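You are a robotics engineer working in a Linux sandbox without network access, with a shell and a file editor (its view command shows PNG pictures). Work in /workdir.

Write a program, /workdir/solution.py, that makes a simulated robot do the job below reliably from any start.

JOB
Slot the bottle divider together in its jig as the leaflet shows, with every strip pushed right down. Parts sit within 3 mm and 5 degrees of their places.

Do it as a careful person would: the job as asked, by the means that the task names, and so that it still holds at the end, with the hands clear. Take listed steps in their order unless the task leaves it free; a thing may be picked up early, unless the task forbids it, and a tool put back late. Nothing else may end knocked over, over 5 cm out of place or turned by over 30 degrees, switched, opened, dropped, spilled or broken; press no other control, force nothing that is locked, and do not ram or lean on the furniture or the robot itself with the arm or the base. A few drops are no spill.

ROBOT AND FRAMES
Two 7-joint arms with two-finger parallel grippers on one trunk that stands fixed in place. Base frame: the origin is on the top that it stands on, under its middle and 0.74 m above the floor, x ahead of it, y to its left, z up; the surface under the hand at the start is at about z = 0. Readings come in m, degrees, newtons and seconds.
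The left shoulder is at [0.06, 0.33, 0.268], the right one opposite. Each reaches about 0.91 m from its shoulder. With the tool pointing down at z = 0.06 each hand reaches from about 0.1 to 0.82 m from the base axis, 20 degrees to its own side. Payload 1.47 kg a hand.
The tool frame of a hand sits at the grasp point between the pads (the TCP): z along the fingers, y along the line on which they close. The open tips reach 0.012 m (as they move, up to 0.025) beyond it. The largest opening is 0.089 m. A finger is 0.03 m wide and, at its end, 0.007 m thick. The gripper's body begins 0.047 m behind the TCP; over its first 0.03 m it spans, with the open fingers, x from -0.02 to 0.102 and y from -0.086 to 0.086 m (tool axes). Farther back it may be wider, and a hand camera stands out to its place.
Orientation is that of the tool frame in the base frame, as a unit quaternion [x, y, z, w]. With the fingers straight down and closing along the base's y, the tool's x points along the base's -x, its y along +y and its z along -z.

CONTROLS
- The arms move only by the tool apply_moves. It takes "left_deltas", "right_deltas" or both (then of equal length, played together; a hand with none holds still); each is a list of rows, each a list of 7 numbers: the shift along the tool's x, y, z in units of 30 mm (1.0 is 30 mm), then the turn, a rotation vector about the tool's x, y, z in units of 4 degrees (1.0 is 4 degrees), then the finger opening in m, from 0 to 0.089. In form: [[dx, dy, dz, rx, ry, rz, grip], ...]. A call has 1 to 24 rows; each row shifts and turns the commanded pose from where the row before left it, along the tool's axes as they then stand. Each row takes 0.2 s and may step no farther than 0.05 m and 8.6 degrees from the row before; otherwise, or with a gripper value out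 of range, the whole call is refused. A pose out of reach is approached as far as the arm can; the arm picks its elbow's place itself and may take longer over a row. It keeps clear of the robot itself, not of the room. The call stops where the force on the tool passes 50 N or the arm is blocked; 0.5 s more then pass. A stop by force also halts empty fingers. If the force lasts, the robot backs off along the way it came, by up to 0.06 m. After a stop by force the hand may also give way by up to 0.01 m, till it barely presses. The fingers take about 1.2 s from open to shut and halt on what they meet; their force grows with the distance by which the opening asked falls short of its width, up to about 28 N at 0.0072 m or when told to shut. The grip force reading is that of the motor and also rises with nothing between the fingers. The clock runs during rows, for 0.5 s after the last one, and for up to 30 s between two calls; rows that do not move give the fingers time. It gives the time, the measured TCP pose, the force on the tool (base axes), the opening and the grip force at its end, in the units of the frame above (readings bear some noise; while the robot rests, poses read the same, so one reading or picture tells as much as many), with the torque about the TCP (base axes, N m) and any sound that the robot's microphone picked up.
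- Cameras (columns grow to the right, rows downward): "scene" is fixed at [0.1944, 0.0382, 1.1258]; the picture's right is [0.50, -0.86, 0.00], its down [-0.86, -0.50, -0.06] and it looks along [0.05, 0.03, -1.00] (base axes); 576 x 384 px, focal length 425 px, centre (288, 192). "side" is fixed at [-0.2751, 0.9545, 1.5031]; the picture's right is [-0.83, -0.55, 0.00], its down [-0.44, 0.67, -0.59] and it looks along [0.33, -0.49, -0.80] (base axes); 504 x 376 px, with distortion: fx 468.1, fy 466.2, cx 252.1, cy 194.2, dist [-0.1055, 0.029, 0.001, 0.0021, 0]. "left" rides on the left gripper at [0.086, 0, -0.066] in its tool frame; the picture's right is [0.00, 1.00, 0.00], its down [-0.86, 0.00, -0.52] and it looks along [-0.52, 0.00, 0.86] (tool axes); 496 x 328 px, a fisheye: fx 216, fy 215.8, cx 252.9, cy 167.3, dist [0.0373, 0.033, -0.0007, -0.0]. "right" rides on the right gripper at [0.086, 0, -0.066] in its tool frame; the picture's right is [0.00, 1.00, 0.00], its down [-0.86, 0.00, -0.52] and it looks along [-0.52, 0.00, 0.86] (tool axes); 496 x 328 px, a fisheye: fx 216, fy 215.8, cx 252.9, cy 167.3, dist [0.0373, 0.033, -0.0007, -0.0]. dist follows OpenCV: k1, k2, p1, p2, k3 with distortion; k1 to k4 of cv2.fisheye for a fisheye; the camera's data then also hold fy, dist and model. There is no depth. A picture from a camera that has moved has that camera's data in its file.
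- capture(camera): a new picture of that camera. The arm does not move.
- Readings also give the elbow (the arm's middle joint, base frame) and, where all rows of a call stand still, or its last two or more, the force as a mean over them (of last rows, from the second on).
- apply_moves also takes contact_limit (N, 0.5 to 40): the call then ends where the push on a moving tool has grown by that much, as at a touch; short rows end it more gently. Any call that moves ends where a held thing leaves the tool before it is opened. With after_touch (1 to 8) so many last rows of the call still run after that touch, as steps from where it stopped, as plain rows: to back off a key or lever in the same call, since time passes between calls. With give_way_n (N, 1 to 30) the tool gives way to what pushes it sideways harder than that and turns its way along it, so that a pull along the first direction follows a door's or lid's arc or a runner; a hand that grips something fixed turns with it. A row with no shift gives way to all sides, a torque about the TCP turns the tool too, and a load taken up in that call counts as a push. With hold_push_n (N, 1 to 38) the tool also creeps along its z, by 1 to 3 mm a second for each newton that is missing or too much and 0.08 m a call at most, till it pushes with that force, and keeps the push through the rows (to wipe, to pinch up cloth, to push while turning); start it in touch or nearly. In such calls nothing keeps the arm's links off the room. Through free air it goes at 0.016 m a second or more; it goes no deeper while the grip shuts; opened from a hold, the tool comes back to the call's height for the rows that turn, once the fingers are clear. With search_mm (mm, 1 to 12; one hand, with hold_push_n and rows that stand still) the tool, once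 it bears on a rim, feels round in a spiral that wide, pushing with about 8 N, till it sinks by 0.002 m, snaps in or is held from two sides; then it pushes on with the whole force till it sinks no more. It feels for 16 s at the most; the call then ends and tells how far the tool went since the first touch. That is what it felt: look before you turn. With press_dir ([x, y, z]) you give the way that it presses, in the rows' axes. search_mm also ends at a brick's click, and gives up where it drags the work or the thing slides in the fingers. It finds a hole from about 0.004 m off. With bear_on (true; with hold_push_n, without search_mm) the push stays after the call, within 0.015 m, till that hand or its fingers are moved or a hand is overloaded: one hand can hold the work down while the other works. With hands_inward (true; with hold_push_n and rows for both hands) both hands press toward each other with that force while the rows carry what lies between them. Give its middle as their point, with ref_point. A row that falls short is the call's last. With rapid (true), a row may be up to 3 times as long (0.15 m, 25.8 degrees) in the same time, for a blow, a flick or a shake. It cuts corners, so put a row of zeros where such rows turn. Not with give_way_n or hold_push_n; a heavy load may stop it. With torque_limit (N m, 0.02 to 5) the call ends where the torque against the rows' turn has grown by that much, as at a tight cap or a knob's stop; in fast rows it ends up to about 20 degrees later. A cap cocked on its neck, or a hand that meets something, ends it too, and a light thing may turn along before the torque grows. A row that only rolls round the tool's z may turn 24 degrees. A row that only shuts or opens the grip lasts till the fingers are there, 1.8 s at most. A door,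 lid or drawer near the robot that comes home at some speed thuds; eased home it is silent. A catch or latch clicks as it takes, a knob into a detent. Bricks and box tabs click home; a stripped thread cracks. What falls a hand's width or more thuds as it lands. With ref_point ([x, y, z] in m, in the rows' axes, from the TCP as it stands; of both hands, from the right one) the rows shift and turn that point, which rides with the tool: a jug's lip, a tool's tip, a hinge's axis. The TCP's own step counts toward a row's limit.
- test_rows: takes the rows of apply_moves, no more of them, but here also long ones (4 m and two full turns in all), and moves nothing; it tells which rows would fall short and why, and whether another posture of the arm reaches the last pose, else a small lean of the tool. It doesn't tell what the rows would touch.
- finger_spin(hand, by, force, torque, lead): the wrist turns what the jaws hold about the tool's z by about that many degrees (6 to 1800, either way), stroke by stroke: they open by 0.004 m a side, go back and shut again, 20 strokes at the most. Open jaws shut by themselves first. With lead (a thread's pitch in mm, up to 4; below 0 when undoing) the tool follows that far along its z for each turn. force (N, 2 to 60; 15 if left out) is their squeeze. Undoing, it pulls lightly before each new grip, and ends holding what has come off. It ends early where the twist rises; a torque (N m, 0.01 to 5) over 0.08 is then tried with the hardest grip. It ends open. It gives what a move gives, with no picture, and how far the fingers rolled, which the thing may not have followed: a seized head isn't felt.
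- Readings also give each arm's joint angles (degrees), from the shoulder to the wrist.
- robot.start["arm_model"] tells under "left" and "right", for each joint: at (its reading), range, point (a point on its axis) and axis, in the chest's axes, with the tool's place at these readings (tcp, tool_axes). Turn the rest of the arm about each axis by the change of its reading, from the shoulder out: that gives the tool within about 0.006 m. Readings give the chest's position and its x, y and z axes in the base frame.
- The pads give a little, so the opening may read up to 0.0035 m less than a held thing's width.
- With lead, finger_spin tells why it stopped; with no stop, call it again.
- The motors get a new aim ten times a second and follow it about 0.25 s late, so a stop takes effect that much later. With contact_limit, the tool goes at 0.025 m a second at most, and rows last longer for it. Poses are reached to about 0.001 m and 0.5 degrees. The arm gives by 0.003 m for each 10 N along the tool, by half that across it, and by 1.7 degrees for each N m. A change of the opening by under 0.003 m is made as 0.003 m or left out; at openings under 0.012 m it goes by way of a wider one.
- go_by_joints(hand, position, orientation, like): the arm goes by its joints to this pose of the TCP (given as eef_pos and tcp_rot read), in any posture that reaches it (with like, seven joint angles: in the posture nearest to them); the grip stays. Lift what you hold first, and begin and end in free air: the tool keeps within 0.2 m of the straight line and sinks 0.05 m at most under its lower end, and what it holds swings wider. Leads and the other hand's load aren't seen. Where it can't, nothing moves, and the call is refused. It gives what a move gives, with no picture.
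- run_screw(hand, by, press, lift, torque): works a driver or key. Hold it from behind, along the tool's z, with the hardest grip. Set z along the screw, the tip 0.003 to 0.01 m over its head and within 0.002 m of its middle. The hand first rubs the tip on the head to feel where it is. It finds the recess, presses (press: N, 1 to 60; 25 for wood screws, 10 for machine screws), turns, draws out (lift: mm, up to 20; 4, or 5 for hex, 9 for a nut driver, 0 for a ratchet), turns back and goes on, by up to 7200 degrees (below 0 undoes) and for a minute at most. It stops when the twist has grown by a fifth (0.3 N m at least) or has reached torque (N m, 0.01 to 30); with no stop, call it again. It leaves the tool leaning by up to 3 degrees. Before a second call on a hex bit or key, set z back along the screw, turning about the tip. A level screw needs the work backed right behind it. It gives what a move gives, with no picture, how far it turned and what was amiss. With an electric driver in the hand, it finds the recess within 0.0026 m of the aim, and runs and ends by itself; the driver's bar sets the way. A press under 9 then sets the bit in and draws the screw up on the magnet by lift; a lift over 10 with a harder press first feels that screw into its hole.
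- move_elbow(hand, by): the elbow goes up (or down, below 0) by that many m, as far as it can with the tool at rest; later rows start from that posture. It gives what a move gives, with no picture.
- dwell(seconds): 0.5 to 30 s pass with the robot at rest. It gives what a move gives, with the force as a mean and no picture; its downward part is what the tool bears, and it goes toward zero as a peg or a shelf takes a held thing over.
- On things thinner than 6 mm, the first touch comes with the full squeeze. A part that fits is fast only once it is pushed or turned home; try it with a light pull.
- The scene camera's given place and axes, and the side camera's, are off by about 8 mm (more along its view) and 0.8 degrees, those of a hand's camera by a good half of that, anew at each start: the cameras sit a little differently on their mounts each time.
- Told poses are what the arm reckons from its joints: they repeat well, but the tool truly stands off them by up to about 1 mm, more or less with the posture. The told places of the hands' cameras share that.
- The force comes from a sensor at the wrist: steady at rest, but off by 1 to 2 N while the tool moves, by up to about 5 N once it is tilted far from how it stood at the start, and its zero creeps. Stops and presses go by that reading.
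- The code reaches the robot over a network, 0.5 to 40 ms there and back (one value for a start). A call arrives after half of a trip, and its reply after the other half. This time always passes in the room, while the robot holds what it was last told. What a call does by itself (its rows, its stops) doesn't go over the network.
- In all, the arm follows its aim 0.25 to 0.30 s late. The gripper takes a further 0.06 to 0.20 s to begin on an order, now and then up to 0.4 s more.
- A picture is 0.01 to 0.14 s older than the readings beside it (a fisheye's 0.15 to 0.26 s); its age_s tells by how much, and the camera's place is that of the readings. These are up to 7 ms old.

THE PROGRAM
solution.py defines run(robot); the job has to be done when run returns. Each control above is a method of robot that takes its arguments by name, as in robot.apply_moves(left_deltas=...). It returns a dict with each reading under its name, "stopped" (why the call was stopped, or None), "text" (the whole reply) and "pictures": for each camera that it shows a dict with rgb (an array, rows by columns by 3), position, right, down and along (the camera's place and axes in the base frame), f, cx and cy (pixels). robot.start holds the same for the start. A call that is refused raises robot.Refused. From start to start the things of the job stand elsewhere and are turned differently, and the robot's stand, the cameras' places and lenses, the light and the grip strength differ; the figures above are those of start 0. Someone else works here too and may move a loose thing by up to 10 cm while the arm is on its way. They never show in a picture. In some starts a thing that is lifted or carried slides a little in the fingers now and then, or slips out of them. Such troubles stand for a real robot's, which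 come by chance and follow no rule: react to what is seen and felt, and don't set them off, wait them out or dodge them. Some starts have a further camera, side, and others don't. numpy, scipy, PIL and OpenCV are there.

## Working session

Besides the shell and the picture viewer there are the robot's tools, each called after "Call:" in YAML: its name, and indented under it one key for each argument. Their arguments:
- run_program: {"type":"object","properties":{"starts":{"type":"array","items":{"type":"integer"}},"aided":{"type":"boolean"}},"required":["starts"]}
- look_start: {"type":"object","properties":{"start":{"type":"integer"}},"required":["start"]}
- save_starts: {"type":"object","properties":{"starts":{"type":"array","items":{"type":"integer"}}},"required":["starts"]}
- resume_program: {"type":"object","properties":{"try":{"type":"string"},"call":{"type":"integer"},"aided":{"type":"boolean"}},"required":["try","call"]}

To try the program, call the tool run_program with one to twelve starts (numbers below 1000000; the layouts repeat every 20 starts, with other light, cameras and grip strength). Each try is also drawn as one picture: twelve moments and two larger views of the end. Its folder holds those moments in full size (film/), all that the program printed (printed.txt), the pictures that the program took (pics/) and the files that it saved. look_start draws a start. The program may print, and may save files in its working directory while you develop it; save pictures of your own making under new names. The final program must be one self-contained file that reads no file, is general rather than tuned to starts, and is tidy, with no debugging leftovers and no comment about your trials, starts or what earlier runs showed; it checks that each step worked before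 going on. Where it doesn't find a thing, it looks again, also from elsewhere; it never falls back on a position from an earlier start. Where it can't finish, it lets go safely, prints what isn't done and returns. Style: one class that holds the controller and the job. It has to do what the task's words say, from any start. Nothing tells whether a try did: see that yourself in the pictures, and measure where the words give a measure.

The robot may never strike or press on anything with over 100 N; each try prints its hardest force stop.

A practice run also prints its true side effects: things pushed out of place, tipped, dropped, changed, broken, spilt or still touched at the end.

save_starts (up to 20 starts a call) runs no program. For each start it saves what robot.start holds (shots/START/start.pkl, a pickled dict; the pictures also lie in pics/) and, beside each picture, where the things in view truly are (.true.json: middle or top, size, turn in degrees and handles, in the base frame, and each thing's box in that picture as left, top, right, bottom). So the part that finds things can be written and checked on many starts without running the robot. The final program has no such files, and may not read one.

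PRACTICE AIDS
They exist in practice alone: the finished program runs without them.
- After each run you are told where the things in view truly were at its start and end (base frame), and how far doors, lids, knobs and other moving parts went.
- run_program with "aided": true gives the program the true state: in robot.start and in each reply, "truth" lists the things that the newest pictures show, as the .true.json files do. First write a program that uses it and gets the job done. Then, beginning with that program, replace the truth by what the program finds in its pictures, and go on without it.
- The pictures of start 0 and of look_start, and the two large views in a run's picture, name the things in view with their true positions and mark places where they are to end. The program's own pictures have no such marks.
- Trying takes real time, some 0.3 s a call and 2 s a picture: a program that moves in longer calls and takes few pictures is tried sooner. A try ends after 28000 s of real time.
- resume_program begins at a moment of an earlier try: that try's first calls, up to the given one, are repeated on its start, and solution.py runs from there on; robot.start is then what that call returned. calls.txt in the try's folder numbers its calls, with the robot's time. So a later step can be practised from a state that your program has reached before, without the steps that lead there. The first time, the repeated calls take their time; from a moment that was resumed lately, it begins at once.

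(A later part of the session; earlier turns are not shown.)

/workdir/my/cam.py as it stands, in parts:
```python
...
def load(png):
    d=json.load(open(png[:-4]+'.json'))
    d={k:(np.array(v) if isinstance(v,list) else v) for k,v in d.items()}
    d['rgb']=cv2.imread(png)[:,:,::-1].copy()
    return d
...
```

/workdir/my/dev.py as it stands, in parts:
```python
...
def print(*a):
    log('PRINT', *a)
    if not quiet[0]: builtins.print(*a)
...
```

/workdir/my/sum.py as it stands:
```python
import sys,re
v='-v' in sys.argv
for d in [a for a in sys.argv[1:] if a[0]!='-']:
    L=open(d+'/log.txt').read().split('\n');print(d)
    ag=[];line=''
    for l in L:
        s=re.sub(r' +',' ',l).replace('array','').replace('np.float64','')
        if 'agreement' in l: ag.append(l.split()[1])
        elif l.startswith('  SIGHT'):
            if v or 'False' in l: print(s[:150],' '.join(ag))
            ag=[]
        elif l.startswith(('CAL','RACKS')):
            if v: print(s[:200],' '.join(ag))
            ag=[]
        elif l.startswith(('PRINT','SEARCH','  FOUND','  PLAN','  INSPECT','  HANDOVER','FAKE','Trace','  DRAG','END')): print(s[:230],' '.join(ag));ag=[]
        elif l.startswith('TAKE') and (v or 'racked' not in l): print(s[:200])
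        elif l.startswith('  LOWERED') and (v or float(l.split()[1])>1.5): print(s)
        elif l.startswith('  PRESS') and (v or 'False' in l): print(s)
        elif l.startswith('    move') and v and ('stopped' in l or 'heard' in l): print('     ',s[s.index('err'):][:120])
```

Call:
run_program:
  starts: [40,41,42,43,44,45,46,47]
  aided: true

```text
start 40: the program ran to its end; ended at 45 s after 38 calls; force stops 0; side effects: none; picture: runs/014_start40/film.png
truly, at the start (base frame, m): long divider strip middle [0.325, 0.459, 0.047], turned 0.0 degrees; long divider strip middle [0.325, 0.422, 0.047], turned 0.0 degrees; long divider strip middle [0.325, 0.385, 0.047], turned 0.0 degrees; long divider strip middle [0.325, 0.348, 0.047], turned 0.0 degrees; long divider strip middle [0.325, 0.311, 0.047], turned 0.0 degrees; short divider strip middle [0.285, -0.167, 0.047], turned 0.0 degrees; short divider strip middle [0.285, -0.203, 0.047], turned 0.0 degrees; short divider strip middle [0.285, -0.239, 0.047], turned 0.0 degrees; short divider strip middle [0.285, -0.275, 0.047], turned 0.0 degrees; short divider strip middle [0.285, -0.311, 0.047], turned 0.0 degrees; short divider strip middle [0.285, -0.347, 0.047], turned 0.0 degrees; short divider strip middle [0.285, -0.383, 0.047], turned 0.0 degrees; leaflet middle [0.571, 0.028, 0.133], turned -93.0 degrees
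truly, at the end (base frame, m): long divider strip middle [0.325, 0.459, 0.047], turned 0.0 degrees; long divider strip middle [0.325, 0.422, 0.047], turned 0.0 degrees; long divider strip middle [0.325, 0.385, 0.047], turned 0.0 degrees; long divider strip middle [0.325, 0.348, 0.047], turned 0.0 degrees; long divider strip middle [0.325, 0.311, 0.047], turned 0.0 degrees; short divider strip middle [0.285, -0.167, 0.047], turned 0.0 degrees; short divider strip middle [0.285, -0.203, 0.047], turned 0.0 degrees; short divider strip middle [0.285, -0.239, 0.047], turned 0.0 degrees; short divider strip middle [0.285, -0.275, 0.047], turned 0.0 degrees; short divider strip middle [0.285, -0.311, 0.047], turned 0.0 degrees; short divider strip middle [0.285, -0.347, 0.047], turned 0.0 degrees; short divider strip middle [0.285, -0.383, 0.047], turned 0.0 degrees; leaflet middle [0.571, 0.028, 0.133], turned -93.0 degrees
y", line 1189, in work
    self.survey()
    ~~~~~~~~~~~^^
  File "solution.py", line 888, in survey
    raise Setback('jig and racks were not found')
<run_path>.Setback: jig and racks were not found

start 41: the program ran to its end; ended at 1034 s after 588 calls; force stops 0; side effects: none; picture: runs/014_start41/film.png
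truly, at the start (base frame, m): long divider strip middle [0.375, 0.359, 0.047], turned 0.0 degrees; long divider strip middle [0.375, 0.322, 0.047], turned 0.0 degrees; long divider strip middle [0.375, 0.285, 0.047], turned 0.0 degrees; long divider strip middle [0.375, 0.248, 0.047], turned 0.0 degrees; long divider strip middle [0.375, 0.211, 0.047], turned 0.0 degrees; short divider strip middle [0.335, -0.267, 0.047], turned 0.0 degrees; short divider strip middle [0.335, -0.303, 0.047], turned 0.0 degrees; short divider strip middle [0.335, -0.339, 0.047], turned 0.0 degrees; short divider strip middle [0.335, -0.375, 0.047], turned 0.0 degrees; short divider strip middle [0.335, -0.411, 0.047], turned 0.0 degrees; short divider strip middle [0.335, -0.447, 0.047], turned 0.0 degrees; short divider strip middle [0.335, -0.483, 0.047], turned 0.0 degrees; leaflet middle [0.599, -0.106, 0.133], turned -88.0 degrees
truly, at the end (base frame, m): long divider strip middle [0.239, 0.099, 0.076], turned -90.0 degrees; long divider strip middle [0.284, 0.098, 0.075], turned 90.0 degrees; long divider strip middle [0.328, 0.097, 0.075], turned 91.0 degrees; long divider strip middle [0.372, 0.096, 0.075], turned 91.0 degrees; long divider strip middle [0.419, -0.03, 0.047], turned 90.0 degrees; short divider strip middle [0.33, -0.075, 0.081], turned 0.0 degrees; short divider strip middle [0.329, -0.101, 0.073], turned 6.0 degrees; short divider strip middle [0.329, -0.104, 0.073], turned 6.0 degrees; short divider strip middle [0.335, -0.375, 0.047], turned 0.0 degrees; short divider strip middle [0.335, -0.411, 0.047], turned 0.0 degrees; short divider strip middle [0.335, -0.447, 0.047], turned 0.0 degrees; short divider strip middle [0.335, -0.483, 0.047],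 turned 0.0 degrees; leaflet middle [0.599, -0.106, 0.133], turned -88.0 degrees
44, in run
    d.work()
    ~~~~~~^^
  File "solution.py", line 1199, in work
    raise Setback(f'a {strip.kind.name} strip could not be put in')
<run_path>.Setback: a short strip could not be put in

start 42: the program ran to its end; ended at 1437 s after 728 calls; force stops 0; side effects: none; picture: runs/014_start42/film.png
truly, at the start (base frame, m): long divider strip middle [0.375, 0.309, 0.047], turned 0.0 degrees; long divider strip middle [0.375, 0.272, 0.047], turned 0.0 degrees; long divider strip middle [0.375, 0.235, 0.047], turned 0.0 degrees; long divider strip middle [0.375, 0.198, 0.047], turned 0.0 degrees; long divider strip middle [0.375, 0.161, 0.047], turned 0.0 degrees; short divider strip middle [0.335, -0.317, 0.047], turned 0.0 degrees; short divider strip middle [0.335, -0.353, 0.047], turned 0.0 degrees; short divider strip middle [0.335, -0.389, 0.047], turned 0.0 degrees; short divider strip middle [0.335, -0.425, 0.047], turned 0.0 degrees; short divider strip middle [0.335, -0.461, 0.047], turned 0.0 degrees; short divider strip middle [0.335, -0.497, 0.047], turned 0.0 degrees; short divider strip middle [0.335, -0.533, 0.047], turned 0.0 degrees; leaflet middle [0.614, -0.188, 0.133], turned -93.0 degrees
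truly, at the end (base frame, m): long divider strip middle [0.24, -0.079, 0.047], turned 90.0 degrees; long divider strip middle [0.285, -0.079, 0.047], turned 90.0 degrees; long divider strip middle [0.33, -0.079, 0.047], turned -90.0 degrees; long divider strip middle [0.375, -0.079, 0.047], turned 90.0 degrees; long divider strip middle [0.42, -0.079, 0.047], turned 90.0 degrees; short divider strip middle [0.331, -0.214, 0.047], turned 0.0 degrees; short divider strip middle [0.344, -0.278, 0.032], turned 0.0 degrees; short divider strip middle [0.335, -0.389, 0.047], turned 0.0 degrees; short divider strip middle [0.335, -0.425, 0.047], turned 0.0 degrees; short divider strip middle [0.335, -0.461, 0.047], turned 0.0 degrees; short divider strip middle [0.335, -0.497, 0.047], turned 0.0 degrees; short divider strip middle [0.335, -0.533, 0.047], turned 0.0 degrees; leaflet middle [0.614, -0.188, 0.133], turned -93.0 degrees
44, in run
    d.work()
    ~~~~~~^^
  File "solution.py", line 1199, in work
    raise Setback(f'a {strip.kind.name} strip could not be put in')
<run_path>.Setback: a short strip could not be put in

start 43: the program ran to its end; ended at 1116 s after 580 calls; force stops 0; side effects: none; picture: runs/014_start43/film.png
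truly, at the start (base frame, m): long divider strip middle [0.325, 0.359, 0.047], turned 0.0 degrees; long divider strip middle [0.325, 0.322, 0.047], turned 0.0 degrees; long divider strip middle [0.325, 0.285, 0.047], turned 0.0 degrees; long divider strip middle [0.325, 0.248, 0.047], turned 0.0 degrees; long divider strip middle [0.325, 0.211, 0.047], turned 0.0 degrees; short divider strip middle [0.285, -0.267, 0.047], turned 0.0 degrees; short divider strip middle [0.285, -0.303, 0.047], turned 0.0 degrees; short divider strip middle [0.285, -0.339, 0.047], turned 0.0 degrees; short divider strip middle [0.285, -0.375, 0.047], turned 0.0 degrees; short divider strip middle [0.285, -0.411, 0.047], turned 0.0 degrees; short divider strip middle [0.285, -0.447, 0.047], turned 0.0 degrees; short divider strip middle [0.285, -0.483, 0.047], turned 0.0 degrees; leaflet middle [0.586, -0.046, 0.133], turned -95.0 degrees
truly, at the end (base frame, m): long divider strip middle [0.19, -0.03, 0.047], turned -90.0 degrees; long divider strip middle [0.235, -0.03, 0.047], turned 90.0 degrees; long divider strip middle [0.28, -0.03, 0.047], turned 90.0 degrees; long divider strip middle [0.325, -0.029, 0.047], turned 90.0 degrees; long divider strip middle [0.37, -0.029, 0.047], turned 90.0 degrees; short divider strip middle [0.28, -0.165, 0.047], turned 0.0 degrees; short divider strip middle [0.28, -0.12, 0.047], turned 0.0 degrees; short divider strip middle [0.279, -0.075, 0.047], turned 0.0 degrees; short divider strip middle [0.281, -0.228, 0.032], turned 0.0 degrees; short divider strip middle [0.285, -0.411, 0.047], turned 0.0 degrees; short divider strip middle [0.285, -0.447, 0.047], turned 0.0 degrees; short divider strip middle [0.285, -0.483, 0.047], turned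 0.0 degrees
44, in run
    d.work()
    ~~~~~~^^
  File "solution.py", line 1199, in work
    raise Setback(f'a {strip.kind.name} strip could not be put in')
<run_path>.Setback: a short strip could not be put in

start 44: the program ran to its end; ended at 799 s after 389 calls; force stops 0; side effects: none; picture: runs/014_start44/film.png
truly, at the start (base frame, m): long divider strip middle [0.375, 0.359, 0.047], turned 0.0 degrees; long divider strip middle [0.375, 0.322, 0.047], turned 0.0 degrees; long divider strip middle [0.375, 0.285, 0.047], turned 0.0 degrees; long divider strip middle [0.375, 0.248, 0.047], turned 0.0 degrees; long divider strip middle [0.375, 0.211, 0.047], turned 0.0 degrees; short divider strip middle [0.335, -0.267, 0.047], turned 0.0 degrees; short divider strip middle [0.335, -0.303, 0.047], turned 0.0 degrees; short divider strip middle [0.335, -0.339, 0.047], turned 0.0 degrees; short divider strip middle [0.335, -0.375, 0.047], turned 0.0 degrees; short divider strip middle [0.335, -0.411, 0.047], turned 0.0 degrees; short divider strip middle [0.335, -0.447, 0.047], turned 0.0 degrees; short divider strip middle [0.335, -0.483, 0.047], turned 0.0 degrees; leaflet middle [0.626, -0.039, 0.133], turned -100.0 degrees
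truly, at the end (base frame, m): long divider strip middle [0.24, -0.029, 0.047], turned -90.0 degrees; long divider strip middle [0.285, -0.029, 0.047], turned 90.0 degrees; long divider strip middle [0.33, -0.029, 0.047], turned -90.0 degrees; long divider strip middle [0.375, -0.029, 0.047], turned 90.0 degrees; long divider strip middle [0.42, -0.03, 0.047], turned 90.0 degrees; short divider strip middle [0.334, -0.237, 0.047], turned 0.0 degrees; short divider strip middle [0.335, -0.303, 0.047], turned 0.0 degrees; short divider strip middle [0.335, -0.339, 0.047], turned 0.0 degrees; short divider strip middle [0.335, -0.375, 0.047], turned 0.0 degrees; short divider strip middle [0.335, -0.411, 0.047], turned 0.0 degrees; short divider strip middle [0.335, -0.447, 0.047], turned 0.0 degrees; short divider strip middle [0.335, -0.483, 0.047], turned 0.0 degrees; leaflet middle [0.626, -0.039, 0.133], turned -100.0 degrees
44, in run
    d.work()
    ~~~~~~^^
  File "solution.py", line 1199, in work
    raise Setback(f'a {strip.kind.name} strip could not be put in')
<run_path>.Setback: a short strip could not be put in

start 45: the program ran to its end; ended at 822 s after 401 calls; force stops 0; side effects: none; picture: runs/014_start45/film.png
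truly, at the start (base frame, m): long divider strip middle [0.375, 0.359, 0.047], turned 0.0 degrees; long divider strip middle [0.375, 0.322, 0.047], turned 0.0 degrees; long divider strip middle [0.381, 0.285, 0.047], turned 0.0 degrees; long divider strip middle [0.375, 0.248, 0.047], turned 0.0 degrees; long divider strip middle [0.375, 0.211, 0.047], turned 0.0 degrees; short divider strip middle [0.335, -0.267, 0.047], turned 0.0 degrees; short divider strip middle [0.335, -0.303, 0.047], turned 0.0 degrees; short divider strip middle [0.335, -0.339, 0.047], turned 0.0 degrees; short divider strip middle [0.335, -0.375, 0.047], turned 0.0 degrees; short divider strip middle [0.335, -0.411, 0.047], turned 0.0 degrees; short divider strip middle [0.335, -0.447, 0.047], turned 0.0 degrees; short divider strip middle [0.335, -0.483, 0.047], turned 0.0 degrees; leaflet middle [0.592, -0.167, 0.133], turned -89.0 degrees
truly, at the end (base frame, m): long divider strip middle [0.24, -0.029, 0.047], turned 90.0 degrees; long divider strip middle [0.285, -0.03, 0.047], turned 90.0 degrees; long divider strip middle [0.33, -0.03, 0.047], turned 90.0 degrees; long divider strip middle [0.375, -0.03, 0.047], turned -90.0 degrees; long divider strip middle [0.42, -0.029, 0.047], turned -90.0 degrees; short divider strip middle [0.338, -0.246, 0.048], turned -3.0 degrees; short divider strip middle [0.335, -0.303, 0.047], turned 0.0 degrees; short divider strip middle [0.335, -0.339, 0.047], turned 0.0 degrees; short divider strip middle [0.335, -0.375, 0.047], turned 0.0 degrees; short divider strip middle [0.335, -0.411, 0.047], turned 0.0 degrees; short divider strip middle [0.335, -0.447, 0.047], turned 0.0 degrees; short divider strip middle [0.335, -0.483, 0.047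], turned 0.0 degrees; leaflet middle [0.592, -0.167, 0.133], turned -89.0 degrees
44, in run
    d.work()
    ~~~~~~^^
  File "solution.py", line 1199, in work
    raise Setback(f'a {strip.kind.name} strip could not be put in')
<run_path>.Setback: a short strip could not be put in

start 46: the program ran to its end; ended at 450 s after 224 calls; force stops 0; side effects: none; picture: runs/014_start46/film.png
truly, at the start (base frame, m): long divider strip middle [0.325, 0.409, 0.047], turned 0.0 degrees; long divider strip middle [0.325, 0.372, 0.047], turned 0.0 degrees; long divider strip middle [0.325, 0.335, 0.047], turned 0.0 degrees; long divider strip middle [0.325, 0.298, 0.047], turned 0.0 degrees; long divider strip middle [0.325, 0.261, 0.047], turned 0.0 degrees; short divider strip middle [0.285, -0.217, 0.047], turned 0.0 degrees; short divider strip middle [0.285, -0.253, 0.047], turned 0.0 degrees; short divider strip middle [0.285, -0.289, 0.047], turned 0.0 degrees; short divider strip middle [0.285, -0.325, 0.047], turned 0.0 degrees; short divider strip middle [0.285, -0.361, 0.047], turned 0.0 degrees; short divider strip middle [0.285, -0.397, 0.047], turned 0.0 degrees; short divider strip middle [0.285, -0.433, 0.047], turned 0.0 degrees; leaflet middle [0.589, -0.103, 0.133], turned -88.0 degrees
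truly, at the end (base frame, m): long divider strip middle [0.325, 0.409, 0.047], turned 0.0 degrees; long divider strip middle [0.229, 0.165, 0.044], turned 68.0 degrees; long divider strip middle [0.28, 0.02, 0.047], turned 90.0 degrees; long divider strip middle [0.325, 0.02, 0.047], turned 90.0 degrees; long divider strip middle [0.37, 0.02, 0.047], turned 90.0 degrees; short divider strip middle [0.285, -0.217, 0.047], turned 0.0 degrees; short divider strip middle [0.285, -0.253, 0.047], turned 0.0 degrees; short divider strip middle [0.285, -0.289, 0.047], turned 0.0 degrees; short divider strip middle [0.285, -0.325, 0.047], turned 0.0 degrees; short divider strip middle [0.285, -0.361, 0.047], turned 0.0 degrees; short divider strip middle [0.285, -0.397, 0.047], turned 0.0 degrees; short divider strip middle [0.285, -0.433, 0.047], turned 0.0 degrees; leaflet middle [0.589, -0.103, 0.133], turned -88.0 degrees
344, in run
    d.work()
    ~~~~~~^^
  File "solution.py", line 1199, in work
    raise Setback(f'a {strip.kind.name} strip could not be put in')
<run_path>.Setback: a long strip could not be put in

start 47: the program ran to its end; ended at 1103 s after 570 calls; force stops 0; side effects: none; picture: runs/014_start47/film.png
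truly, at the start (base frame, m): long divider strip middle [0.325, 0.309, 0.047], turned 0.0 degrees; long divider strip middle [0.325, 0.272, 0.047], turned 0.0 degrees; long divider strip middle [0.325, 0.235, 0.047], turned 0.0 degrees; long divider strip middle [0.325, 0.198, 0.047], turned 0.0 degrees; long divider strip middle [0.325, 0.161, 0.047], turned 0.0 degrees; short divider strip middle [0.285, -0.317, 0.047], turned 0.0 degrees; short divider strip middle [0.285, -0.353, 0.047], turned 0.0 degrees; short divider strip middle [0.285, -0.389, 0.047], turned 0.0 degrees; short divider strip middle [0.285, -0.425, 0.047], turned 0.0 degrees; short divider strip middle [0.285, -0.461, 0.047], turned 0.0 degrees; short divider strip middle [0.285, -0.497, 0.047], turned 0.0 degrees; short divider strip middle [0.285, -0.533, 0.047], turned 0.0 degrees; leaflet middle [0.542, -0.122, 0.133], turned -90.0 degrees
truly, at the end (base frame, m): long divider strip middle [0.19, -0.08, 0.047], turned -90.0 degrees; long divider strip middle [0.235, -0.08, 0.047], turned 90.0 degrees; long divider strip middle [0.28, -0.08, 0.047], turned 90.0 degrees; long divider strip middle [0.325, -0.079, 0.047], turned 90.0 degrees; long divider strip middle [0.37, -0.079, 0.047], turned -90.0 degrees; short divider strip middle [0.28, -0.215, 0.047], turned 0.0 degrees; short divider strip middle [0.28, -0.17, 0.047], turned 0.0 degrees; short divider strip middle [0.28, -0.125, 0.047], turned 0.0 degrees; short divider strip middle [0.28, -0.08, 0.047], turned 0.0 degrees; short divider strip middle [0.28, -0.035, 0.047], turned 0.0 degrees; short divider strip middle [0.28, 0.01, 0.047], turned 0.0 degrees; short divider strip middle [0.28, 0.055, 0.047], turned 0.0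 degrees; leaflet middle [0.542, -0.122, 0.133], turned -90.0 degrees
```

```bash
cd /workdir; python3 my/sum.py runs/014_start{40,41} | cut -c1-250
```

```text
runs/014_start40
PRINT Looking again: the left arm fell short of its target. 
PRINT Looking again: the left arm fell short of its target. 
PRINT Looking again: the left arm fell short of its target. 
PRINT Looking again: the left arm fell short of its target. 
Traceback (most recent call last): 
END Setback('jig and racks were not found') 
runs/014_start41
FAKE DROP long 10 12 call 58 
PRINT Setback with a long strip: fake drop. 
SEARCH from [374.97 -29.85 143.19 0.08 0.29 90.08] 
 FOUND [375.85 -0.63 66.64 -0.93 6.63 -99.49] truth (([376., -1., 66.]), 80.0, 7) 37 0.80 0.87 0.79 0.87
TAKE left long 1 loose [375.85 -0.63 66.64 -0.93 6.63 -99.49] truth (([376., -1., 66.]), 80.0, 7)
 PLAN (([379.47, 18.67, 92.66, 0.93, -6.63, 80.51]), 'in strip', ([ 22.5 , 0. , 23.59, 180. , 0. , 180. ]), 0.02, 0.003, (0.18)) 0.3 
 INSPECT [ 22.65 0. 23.9 180. -0.02 180. ] -> [ 24.33 0. 23.78 180. -0.03 180. ] pose [347.53 -30.35 190.97 -0.11 0.37 -0. ] truth (([349., -30., 191.]), 0.0, 0) 0.75 0.79 0.87 0.79 0.77 0.87
FAKE DROP long 9 12 call 148 
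PRINT Setback with a long strip: fake drop. 
SEARCH from [240.47 -30.51 142.81 -0.16 0.21 90.08] 
 FOUND [216.58 52.09 37.2 89.79 -7.8 79.84] truth (([217., 52., 37.]), 80.0, 90) 108 0.83 0.95 0.83 0.86 0.95 0.83 0.95
TAKE left long 4 loose [216.58 52.09 37.2 89.79 -7.8 79.84] truth (([217., 52., 37.]), 80.0, 90)
 PLAN (([222.67, 86.4 , 59.15, -0.21, -7.8 , 79.84]), 'in strip', ([ 37.5 , 17.02, 0. , -90. , 0. , -180. ]), (0.077), (0.07), (4.05)) 4.1 
 HANDOVER left [ 37.71 0. 11.11 -90.02 -0.12 -179.99] 
 INSPECT [-68.03 0. 22.8 180. 0.11 180. ] -> [-66.96 0. 21.75 180. 0.16 180. ] pose [348.28 -29.37 191.08 0. 0.07 0.11] truth (([349., -29., 190.]), 0.0, 0) 0.83 0.84 0.90 0.81 0.78 0.90
FAKE DROP short 4 7 call 258 
PRINT Setback with a short strip: fake drop. 
SEARCH from [330.46 -75.02 142.08 0.11 0.24 -0.34] 
 FOUND [ 329.28 -166.64 74.65 0.7 0.11 -0.22] truth (([ 330., -167., 75.]), 0.0, 1) 96 0.62 0.82 0.59 0.83 0.66 0.84
TAKE right short 7 loose [ 329.28 -166.64 74.65 0.7 0.11 -0.22] truth (([ 330., -167., 75.]), 0.0, 1)
 PLAN (([ 351.86, -167.21, 114.18, 0.7 , 0.11, -0.22]), 'in strip', ([ 22.5 , -0. , 39.59, -180. , 0. , -180. ]), 0.02, 0.003, (0.98)) 2.9 
 INSPECT [ 22.04 0. 39.41 180. 0. 180. ] -> [ 22.04 0. 39.41 180. 0. 180. ] pose [348.66 -29.54 190.69 0. -0. 0.11] truth (([349., -30., 191.]), 0.0, 0) 0.44 0.42 0.45 0.36 0.29 0.43 0.50 0.42 0.50 0.42 0.41 0.43
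 LOWERED 43.6
 INSPECT [ 22.04 0. 39.41 180. 0. 180. ] -> [ 21.79 0. 38.42 180. 0.22 180. ] pose [349.79 -29.7 191.04 -0.11 -0.33 -0.46] truth (([350., -30., 190.]), 0.0, 0) 0.67 0.75 0.88 0.80 0.72 0.88
 LOWERED 36.0
PRINT Setback with a short strip: the strip did not go in. 
SEARCH from [329.42 -75.03 73.97 -0. 0. -0.03] 
 FOUND [327.6 -2.42 76.91 -9.72 3.31 175.46] truth (([328., -2., 77.]), -5.0, 10) 73 0.59 0.74 0.65 0.65 0.74 0.56 0.76
TAKE right short 7 loose [327.6 -2.42 76.91 -9.72 3.31 175.46] truth (([328., -2., 77.]), -5.0, 10)
 PLAN (([347.22, -10.68, 117.16, 9.72, -3.31, -4.54]), 'in strip', ([ 22.5 , 0. , 39.59, -180. , 0. , -180. ]), 0.02, 0.003, (1.2)) 0.5 
 INSPECT [ 22.1 0. 40.04 180. 0.01 180. ] -> [ 22.59 0. 39.79 180. 0.48 180. ] pose [349.03 -30.08 191.06 -0.11 -0.37 0. ] truth (([350., -30., 190.]), 0.0, 0) 0.70 0.75 0.92 0.78 0.70 0.92
 LOWERED 46.5
 INSPECT [ 22.59 0. 39.79 180. 0.48 180. ] -> [ 22.5 0. 39.31 180. 0.07 180. ] pose [349.12 -30.4 190.24 0. 0.05 0. ] truth (([350., -30., 189.]), 0.0, 0) 0.71 0.76 0.86 0.74 0.67 0.86
 LOWERED 46.5
PRINT Setback with a short strip: the strip did not go in. 
SEARCH from [329.42 -75.03 84.52 -0. 0. -0.03] 
 FOUND [327.27 -47.79 75.15 -4.62 4.32 176.35] truth (([328., -48., 75.]), -4.0, 6) 32 0.69 0.78 0.63 0.78
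TAKE right short 7 loose [327.27 -47.79 75.15 -4.62 4.32 176.35] truth (([328., -48., 75.]), -4.0, 6)
 PLAN (([346.5 , -52.2 , 116.19, 4.62, -4.32, -3.65]), 'in strip', ([ 22.5 , -0. , 39.59, 180. , 0. , 180. ]), 0.02, 0.003, (1.08)) 0.7 
 INSPECT [ 22.16 0. 40.4 180. -0.12 180. ] -> [ 21.67 0. 38.78 180. -0.27 180. ] pose [349.45 -30.47 191.76 0.11 0.38 0.12] truth (([350., -30., 191.]), 0.0, 1) 0.70 0.77 0.92 0.77 0.70 0.92
 LOWERED 37.4
 INSPECT [ 21.67 0. 38.78 180. -0.27 180. ] -> [ 22. 0. 38.24 180. -0.66 180. ] pose [349.13 -29.43 190.42 0.34 0.32 -0.11] truth (([350., -29., 189.]), 0.0, 0) 0.67 0.75 0.87 0.73 0.66 0.87
 LOWERED 37.5
PRINT Setback with a short strip: the strip did not go in. 
SEARCH from [329.42 -75.03 75.5 -0. 0. -0.03] 
 FOUND [ 328.15 -74.43 83.32 -17.52 0.43 -179.41] truth (([329., -74., 83.]), 1.0, 17) 32 0.68 0.83 0.64 0.83
TAKE right short 7 loose [ 328.15 -74.43 83.32 -17.52 0.43 -179.41] truth (([329., -74., 83.]), 1.0, 17)
 PLAN (([305.56, -81.76, 105.64, 17.52, -0.43, 0.59]), 'in strip', ([-22.5 , 0. , 23.59, 180. , 0. , 180. ]), 0.02, 0.003, (0.61)) 0.2 
 INSPECT [-23.1 0. 24.37 180. 0.09 180. ] -> [-23.03 0. 23.64 180. 0.05 180. ] pose [349.54 -30.19 191.17 -0.11 0.18 -0.11] truth (([350., -30., 190.]), 0.0, 0) 0.61 0.72 0.88 0.73 0.66 0.88
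 LOWERED 36.4
 INSPECT [-23.03 0. 23.64 180. 0.05 180. ] -> [-23.24 0. 23.62 180. 0.11 180. ] pose [349.55 -29.71 189.69 0.23 0.35 0.23] truth (([350., -30., 189.]), 0.0, 0) 0.61 0.70 0.83 0.68 0.63 0.83
 LOWERED 36.4
PRINT Setback with a short strip: the strip did not go in. 
SEARCH from [329.42 -75.03 74.43 -0. 0. -0.03] 
 FOUND [329.18 -74.71 82.67 2.67 -0.23 -0.76] truth (([330., -74., 82.]), -1.0, 3) 25 0.60 0.75 0.62 0.76
TAKE right short 7 loose [329.18 -74.71 82.67 2.67 -0.23 -0.76] truth (([330., -74., 82.]), -1.0, 3)
 PLAN (([351.57, -76.1 , 106.32, 2.67, -0.23, -0.76]), 'in strip', ([ 22.5 , 0. , 23.59, 180. , 0. , 180. ]), 0.02, 0.003, (0.29)) 0.2 
 INSPECT [ 22.47 0. 23.64 180. -0.09 180. ] -> [ 22.69 0. 22.81 180. -0.07 180. ] pose [348.55 -30.43 191.05 0.23 -0.04 -0.46] truth (([350., -30., 190.]), 0.0, 0) 0.71 0.72 0.86 0.75 0.70 0.86
 LOWERED 36.4
 INSPECT [ 22.69 0. 22.81 180. -0.07 180. ] -> [ 22.17 0. 23.21 180. 0.01 180. ] pose [350.14 -29.71 189.38 -0.12 0.22 -0.34] truth (([351., -30., 188.]), 0.0, 0) 0.72 0.76 0.90 0.71 0.63 0.89
 LOWERED 36.1
PRINT Setback with a short strip: the strip did not go in. 
SEARCH from [329.42 -75.03 74.09 -0. 0. -0.03] 
 FOUND [329.4 -79.44 81.4 0.05 -0.82 2.83] truth (([330., -79., 81.]), 3.0, 1) 34 0.64 0.80 0.66 0.80
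TAKE right short 7 loose [329.4 -79.44 81.4 0.05 -0.82 2.83] truth (([330., -79., 81.]), 3.0, 1)
 PLAN (([306.46, -80.61, 113.66, 0.05, -0.82, 2.83]), 'in strip', ([-22.5 , 0. , 32.59, 180. , 0. , 180. ]), 0.02, 0.003, (0.76)) 0.2 
 INSPECT [-22.6 0. 32.92 180. 0.02 180. ] -> [-22.49 0. 32.29 180. -0.01 180. ] pose [349.19 -29.88 190.71 -0.23 0.01 0.11] truth (([350., -30., 190.]), 0.0, 0) 0.70 0.74 0.87 0.70 0.64 0.87
 LOWERED 35.8
 INSPECT [-22.49 0. 32.29 180. -0.01 180. ] -> [-22.26 0. 32.33 180. -0.05 180. ] pose [348.93 -29.68 189.72 -0.11 -0.07 0.23] truth (([350., -29., 189.]), 0.0, 0) 0.68 0.75 0.89 0.72 0.66 0.89
 LOWERED 35.7
PRINT Setback with a short strip: the strip did not go in. 
SEARCH from [329.42 -75.03 73.69 -0. 0. -0.03] 
 FOUND [329.37 -75.27 81.56 0.12 -0.33 0.21] truth (([330., -75., 82.]), 0.0, 0) 30 0.65 0.80 0.67 0.80
TAKE right short 7 loose [329.37 -75.27 81.56 0.12 -0.33 0.21] truth (([330., -75., 82.]), 0.0, 0)
 PLAN (([351.74, -75.24, 105.28, 0.12, -0.33, 0.21]), 'in strip', ([ 22.5 , 0. , 23.59, 180. , 0. , 180. ]), 0.02, 0.003, (0.58)) 0.2 
 INSPECT [ 22.32 0. 24.06 180. -0.13 180. ] -> [ 22.61 0. 22.75 180. 0.02 180. ] pose [348.37 -29.76 191.87 0.23 -0.48 -0.12] truth (([349., -30., 190.]), 0.0, 0) 0.72 0.72 0.87 0.77 0.71 0.86
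 LOWERED 36.0
 INSPECT [ 22.61 0. 22.75 180. 0.02 180. ] -> [ 22.6 0. 22.95 180. -0.16 180. ] pose [349.66 -30.04 189.59 0. 0.51 0.34] truth (([350., -30., 188.]), 0.0, 0) 0.65 0.67 0.80 0.68 0.60 0.80
 LOWERED 35.3
PRINT Setback with a short strip: the strip did not go in. 
Traceback (most recent call last): 
END Setback('a short strip could not be put in') 
```

View /workdir/runs/014_start40/film.png

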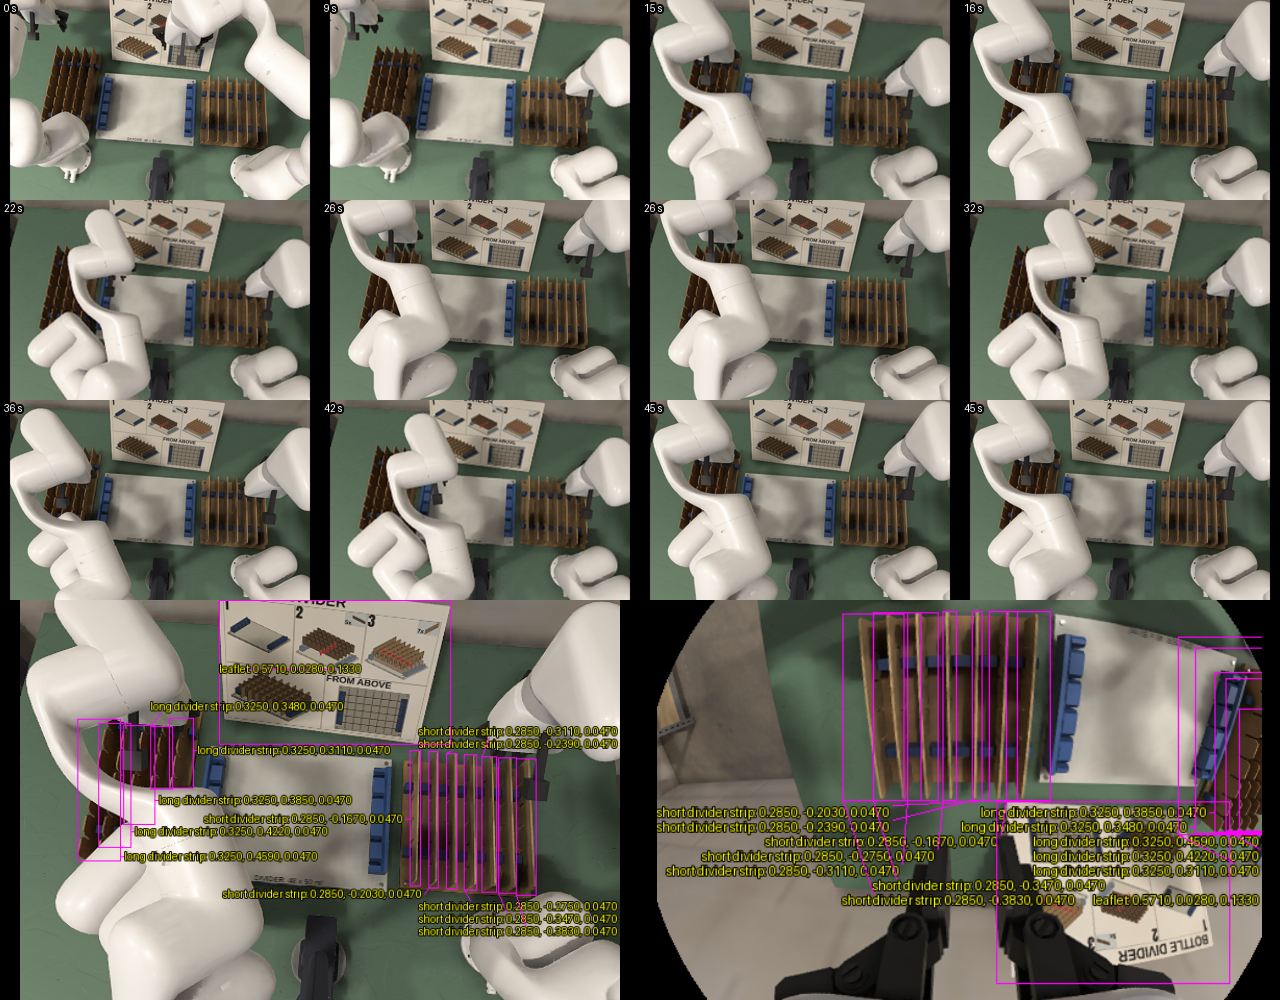

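```bash
cd /workdir && head -30 runs/014_start40/log.txt | cut -c1-230 | sed 's/  */ /g'; head -c 1500 runs/014_start40/calls.txt; python3 - <<'E'
import pickle
S=pickle.load(open('/workdir/runs/014_start40/shots.pkl','rb'))
for s in S[:8]:
    r=s['readings'];print(s['camera'],r['left_eef_pos'],r['left_joint angles'],r['left_elbow'])
print(r['text'])
E
```

```text
 grip l 0.02 -> 0.0203 0.1 F [0.1, -0.1, 0.1] 
 grip r 0.02 -> 0.02 0.0 F [-0.1, -0.1, 0.0] 
 move r [ 282. -284. 260. 0. -0. 0.] err [-0.6 0.3 -0.6 -0.11 0. 0. ] F [0.0, 0.0, 0.3] T [0.0, 0.0, 0.0] op 0.02 t 9.5 
 move l [322. 156. 270. 0. -0. 0.] err [ 0.3 -0.2 -0.4 -0. 0. -0.11] F [0.0, -0.2, 0.0] T [0.03, 0.0, 0.0] op 0.0203 t 12.0 
 shot 0 left
 move l [282. 76. 250. 0. -0. 90.] err [35.5 70. 17.7 0. -0.35 79.09] F [0.7, -0.2, 0.1] T [0.03, 0.1, 0.0] op 0.0203 t 13.0 
CAL jig [282. 76. 0. 0. 0. 0.] [array([0., 0., 0., 0., 0., 0.]), array([0., 0., 0., 0., 0., 0.])] 2.127469301223755
PRINT Looking again: the left arm fell short of its target.
 move l [300. 250. 360. 0. -0. 0.] err [ 0.3 0.5 -0.7 0.11 0. 0.34] F [-0.4, -0.1, 0.0] T [0.02, -0.07, 0.0] op 0.0203 t 14.7 
 shot 1 left
 move r [ 300. -250. 360. 0. -0. 0.] err [ 0. 0. -0.1 0. 0. 0. ] F [0.1, 0.0, -0.1] T [0.01, 0.0, 0.0] op 0.02 t 16.2 
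 shot 2 right
 shot 3 scene
 move r [ 278. -284. 260. 0. -0. 0.] err [ 0.1 0.2 -0.6 0. 0. 0. ] F [0.1, 0.0, 0.0] T [0.0, 0.02, 0.0] op 0.02 t 20.1 
 move l [303. 156. 285. 0. -0. 0.] err [-0.4 -0.2 0.2 0. 0. 0.23] F [0.2, 0.1, 0.4] T [-0.01, 0.04, 0.0] op 0.0203 t 21.9 
 shot 4 left
 move l [263. 76. 265. 0. -0. 90.] err [34.7 69.4 17.9 0. 0. 78.52] F [0.2, -0.2, 0.2] T [0.04, 0.03, 0.0] op 0.0203 t 22.8 
CAL jig [278. 76. 0. 0. 0. 0.] [array([0., 0., 0., 0., 0., 0.]), array([0., 0., 0., 0., 0., 0.])] 1.6954147815704346
PRINT Looking again: the left arm fell short of its target.
 move l [360. 250. 360. 0. -0. 0.] err [ 0. 1.2 -1. 0.11 0.46 -0.23] F [0.0, 0.0, -0.2] T [0.0, 0.01, 0.0] op 0.0203 t 24.5 
 shot 5 left
 move r [ 360. -250. 360. 0. -0. 0.] err [ 0.5 0.3 -0.4 0. 0. 0. ] F [0.0, 0.0, 0.0] T [0.01, 0.01, 0.01] op 0.02 t 26.3 
 shot 6 right
 shot 7 scene
 move r [ 282. -288. 260. 0. -0. 0.] err [-0.3 0. -0.6 0. -0.11 0.11] F [0.1, 0.1, 0.1] T [-0.02, 0.01, 0.01] op 0.02 t 30.1 
 move l [292. 152. 300. 0. -0. 0.] err [ 0.2 -0.5 0.1 0.34 0.11 -0.34] F [0.3, 0.0, 0.0] T [0.01, 0.05, 0.01] op 0.0203 t 31.8 
 shot 8 left
 move l [252. 72. 280. 0. -0. 90.] err [35.3 69.6 17. 0.18 0.18 78.64] F [0.0, -0.3, 0.2] T [0.04, 0.0, 0.0] op 0.0203 t 32.7 
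CAL jig [282. 72. 0. 0. 0. 0.] [array([0., 0., 0., 0., 0., 0.]), array([0., 0., 0., 0., 0., 0.])] 1.811058521270752
PRINT Looking again: the left arm fell short of its target.
1 2.0 s apply_moves
2 4.1 s apply_moves
3 9.5 s apply_moves
4 12.0 s apply_moves
5 12.0 s capture
6 13.0 s apply_moves
7 14.7 s apply_moves
8 14.7 s capture
9 16.2 s apply_moves
10 16.3 s capture
11 16.3 s capture
12 20.1 s apply_moves
13 21.9 s apply_moves
14 21.9 s capture
15 22.8 s apply_moves
16 24.5 s apply_moves
17 24.6 s capture
18 26.3 s apply_moves
19 26.3 s capture
20 26.3 s capture
21 30.1 s apply_moves
22 31.8 s apply_moves
23 31.8 s capture
24 32.7 s apply_moves
25 34.5 s apply_moves
26 34.5 s capture
27 36.0 s apply_moves
28 36.0 s capture
29 36.0 s capture
30 39.5 s apply_moves
31 41.0 s apply_moves
32 41.0 s capture
33 42.0 s apply_moves
34 43.5 s apply_moves
35 43.5 s capture
36 45.0 s apply_moves
37 45.0 s capture
38 45.1 s capture
left [0.3223, 0.1558, 0.2696] [-42.4, -62.6, 49.5, 135.4, 42.6, 94.5, 170.1] [-0.0937, 0.1351, 0.433]
left [0.3003, 0.2505, 0.3593] [-54.8, -63.9, 34.0, 128.1, 32.0, 108.4, 152.6] [-0.057, 0.1138, 0.436]
right [0.3003, 0.2504, 0.3593] [-54.8, -63.9, 34.0, 128.1, 32.0, 108.4, 152.6] [-0.057, 0.1138, 0.436]
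scene [0.3003, 0.2504, 0.3593] [-54.8, -63.9, 34.0, 128.1, 32.0, 108.4, 152.6] [-0.057, 0.1138, 0.436]
left [0.3026, 0.1558, 0.2852] [-49.2, -73.5, 46.6, 134.0, 46.4, 106.1, 163.4] [-0.0879, 0.1, 0.3859]
left [0.36, 0.2512, 0.359] [-62.1, -55.9, 42.1, 121.3, 34.7, 103.8, 154.2] [-0.012, 0.118, 0.4641]
right [0.36, 0.2511, 0.3589] [-62.1, -55.9, 42.1, 121.4, 34.7, 103.8, 154.2] [-0.012, 0.118, 0.4641]
scene [0.36, 0.2511, 0.3589] [-62.1, -55.9, 42.1, 121.4, 34.7, 103.8, 154.2] [-0.012, 0.118, 0.4641]
time: 26.3
left_eef_pos: [0.36, 0.2511, 0.3589]
left_tcp_rot: [-0.003, 1.0, 0.0, -0.004]
left_contact_force: [0.1, -0.1, 0.0]
left_mean force: [0.01, -0.17, -0.17]
left_torque: [0.02, 0.01, 0.0]
left_opening: 0.0203
left_grip_force: 0.1
left_joint angles: [-62.1, -55.9, 42.1, 121.4, 34.7, 103.8, 154.2]
left_elbow: [-0.012, 0.118, 0.4641]
right_eef_pos: [0.3605, -0.2497, 0.3596]
right_tcp_rot: [0.0, 1.0, 0.0, 0.0]
right_contact_force: [0.0, 0.0, 0.0]
right_mean force: [0.2, 0.18, 0.34]
right_torque: [0.01, 0.01, 0.01]
right_opening: 0.02
right_grip_force: 0.2
right_joint angles: [31.5, -32.9, -11.5, 124.5, -6.2, 87.9, -158.0]
right_elbow: [-0.033, -0.3988, 0.5419]
right joints allow a turn about the tool's z of: [360.0, -90.0]
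chest position: [0.0, -0.0, 0.2679]
chest axes: [[1.0, 0.0, 0.0], [0.0, 1.0, 0.0], [0.0, 0.0, 1.0]]
```

Call:
save_starts:
  starts: [40]

```text
shots/40: start.pkl, pics/000_scene.true.json, pics/000_right.true.json, pics/000_left.true.json, pics/000_side.true.json
```

Call:
save_starts:
  starts: [60,61,62,63,64,65,66,67,68,69,70,71,72,73,74,75,76,77,78,79]

```text
shots/60: start.pkl, pics/000_scene.true.json, pics/000_right.true.json, pics/000_left.true.json, pics/000_side.true.json
shots/61: start.pkl, pics/000_scene.true.json, pics/000_right.true.json, pics/000_left.true.json, pics/000_side.true.json
shots/62: start.pkl, pics/000_scene.true.json, pics/000_right.true.json, pics/000_left.true.json, pics/000_side.true.json
shots/63: start.pkl, pics/000_scene.true.json, pics/000_right.true.json, pics/000_left.true.json, pics/000_side.true.json
shots/64: start.pkl, pics/000_scene.true.json, pics/000_right.true.json, pics/000_left.true.json, pics/000_side.true.json
shots/65: start.pkl, pics/000_scene.true.json, pics/000_right.true.json, pics/000_left.true.json, pics/000_side.true.json
shots/66: start.pkl, pics/000_scene.true.json, pics/000_right.true.json, pics/000_left.true.json, pics/000_side.true.json
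shots/67: start.pkl, pics/000_scene.true.json, pics/000_right.true.json, pics/000_left.true.json, pics/000_side.true.json
shots/68: start.pkl, pics/000_scene.true.json, pics/000_right.true.json, pics/000_left.true.json, pics/000_side.true.json
shots/69: start.pkl, pics/000_scene.true.json, pics/000_right.true.json, pics/000_left.true.json, pics/000_side.true.json
shots/70: start.pkl, pics/000_scene.true.json, pics/000_right.true.json, pics/000_left.true.json, pics/000_side.true.json
shots/71: start.pkl, pics/000_scene.true.json, pics/000_right.true.json, pics/000_left.true.json, pics/000_side.true.json
shots/72: start.pkl, pics/000_scene.true.json, pics/000_right.true.json, pics/000_left.true.json, pics/000_side.true.json
shots/73: start.pkl, pics/000_scene.true.json, pics/000_right.true.json, pics/000_left.true.json, pics/000_side.true.json
shots/74: start.pkl, pics/000_scene.true.json, pics/000_right.true.json, pics/000_left.true.json, pics/000_side.true.json
shots/75: start.pkl, pics/000_scene.true.json, pics/000_right.true.json, pics/000_left.true.json, pics/000_side.true.json
shots/76: start.pkl, pics/000_scene.true.json, pics/000_right.true.json, pics/000_left.true.json, pics/000_side.true.json
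shots/77: start.pkl, pics/000_scene.true.json, pics/000_right.true.json, pics/000_left.true.json, pics/000_side.true.json
shots/78: start.pkl, pics/000_scene.true.json, pics/000_right.true.json, pics/000_left.true.json, pics/000_side.true.json
shots/79: start.pkl, pics/000_scene.true.json, pics/000_right.true.json, pics/000_left.true.json, pics/000_side.true.json
```

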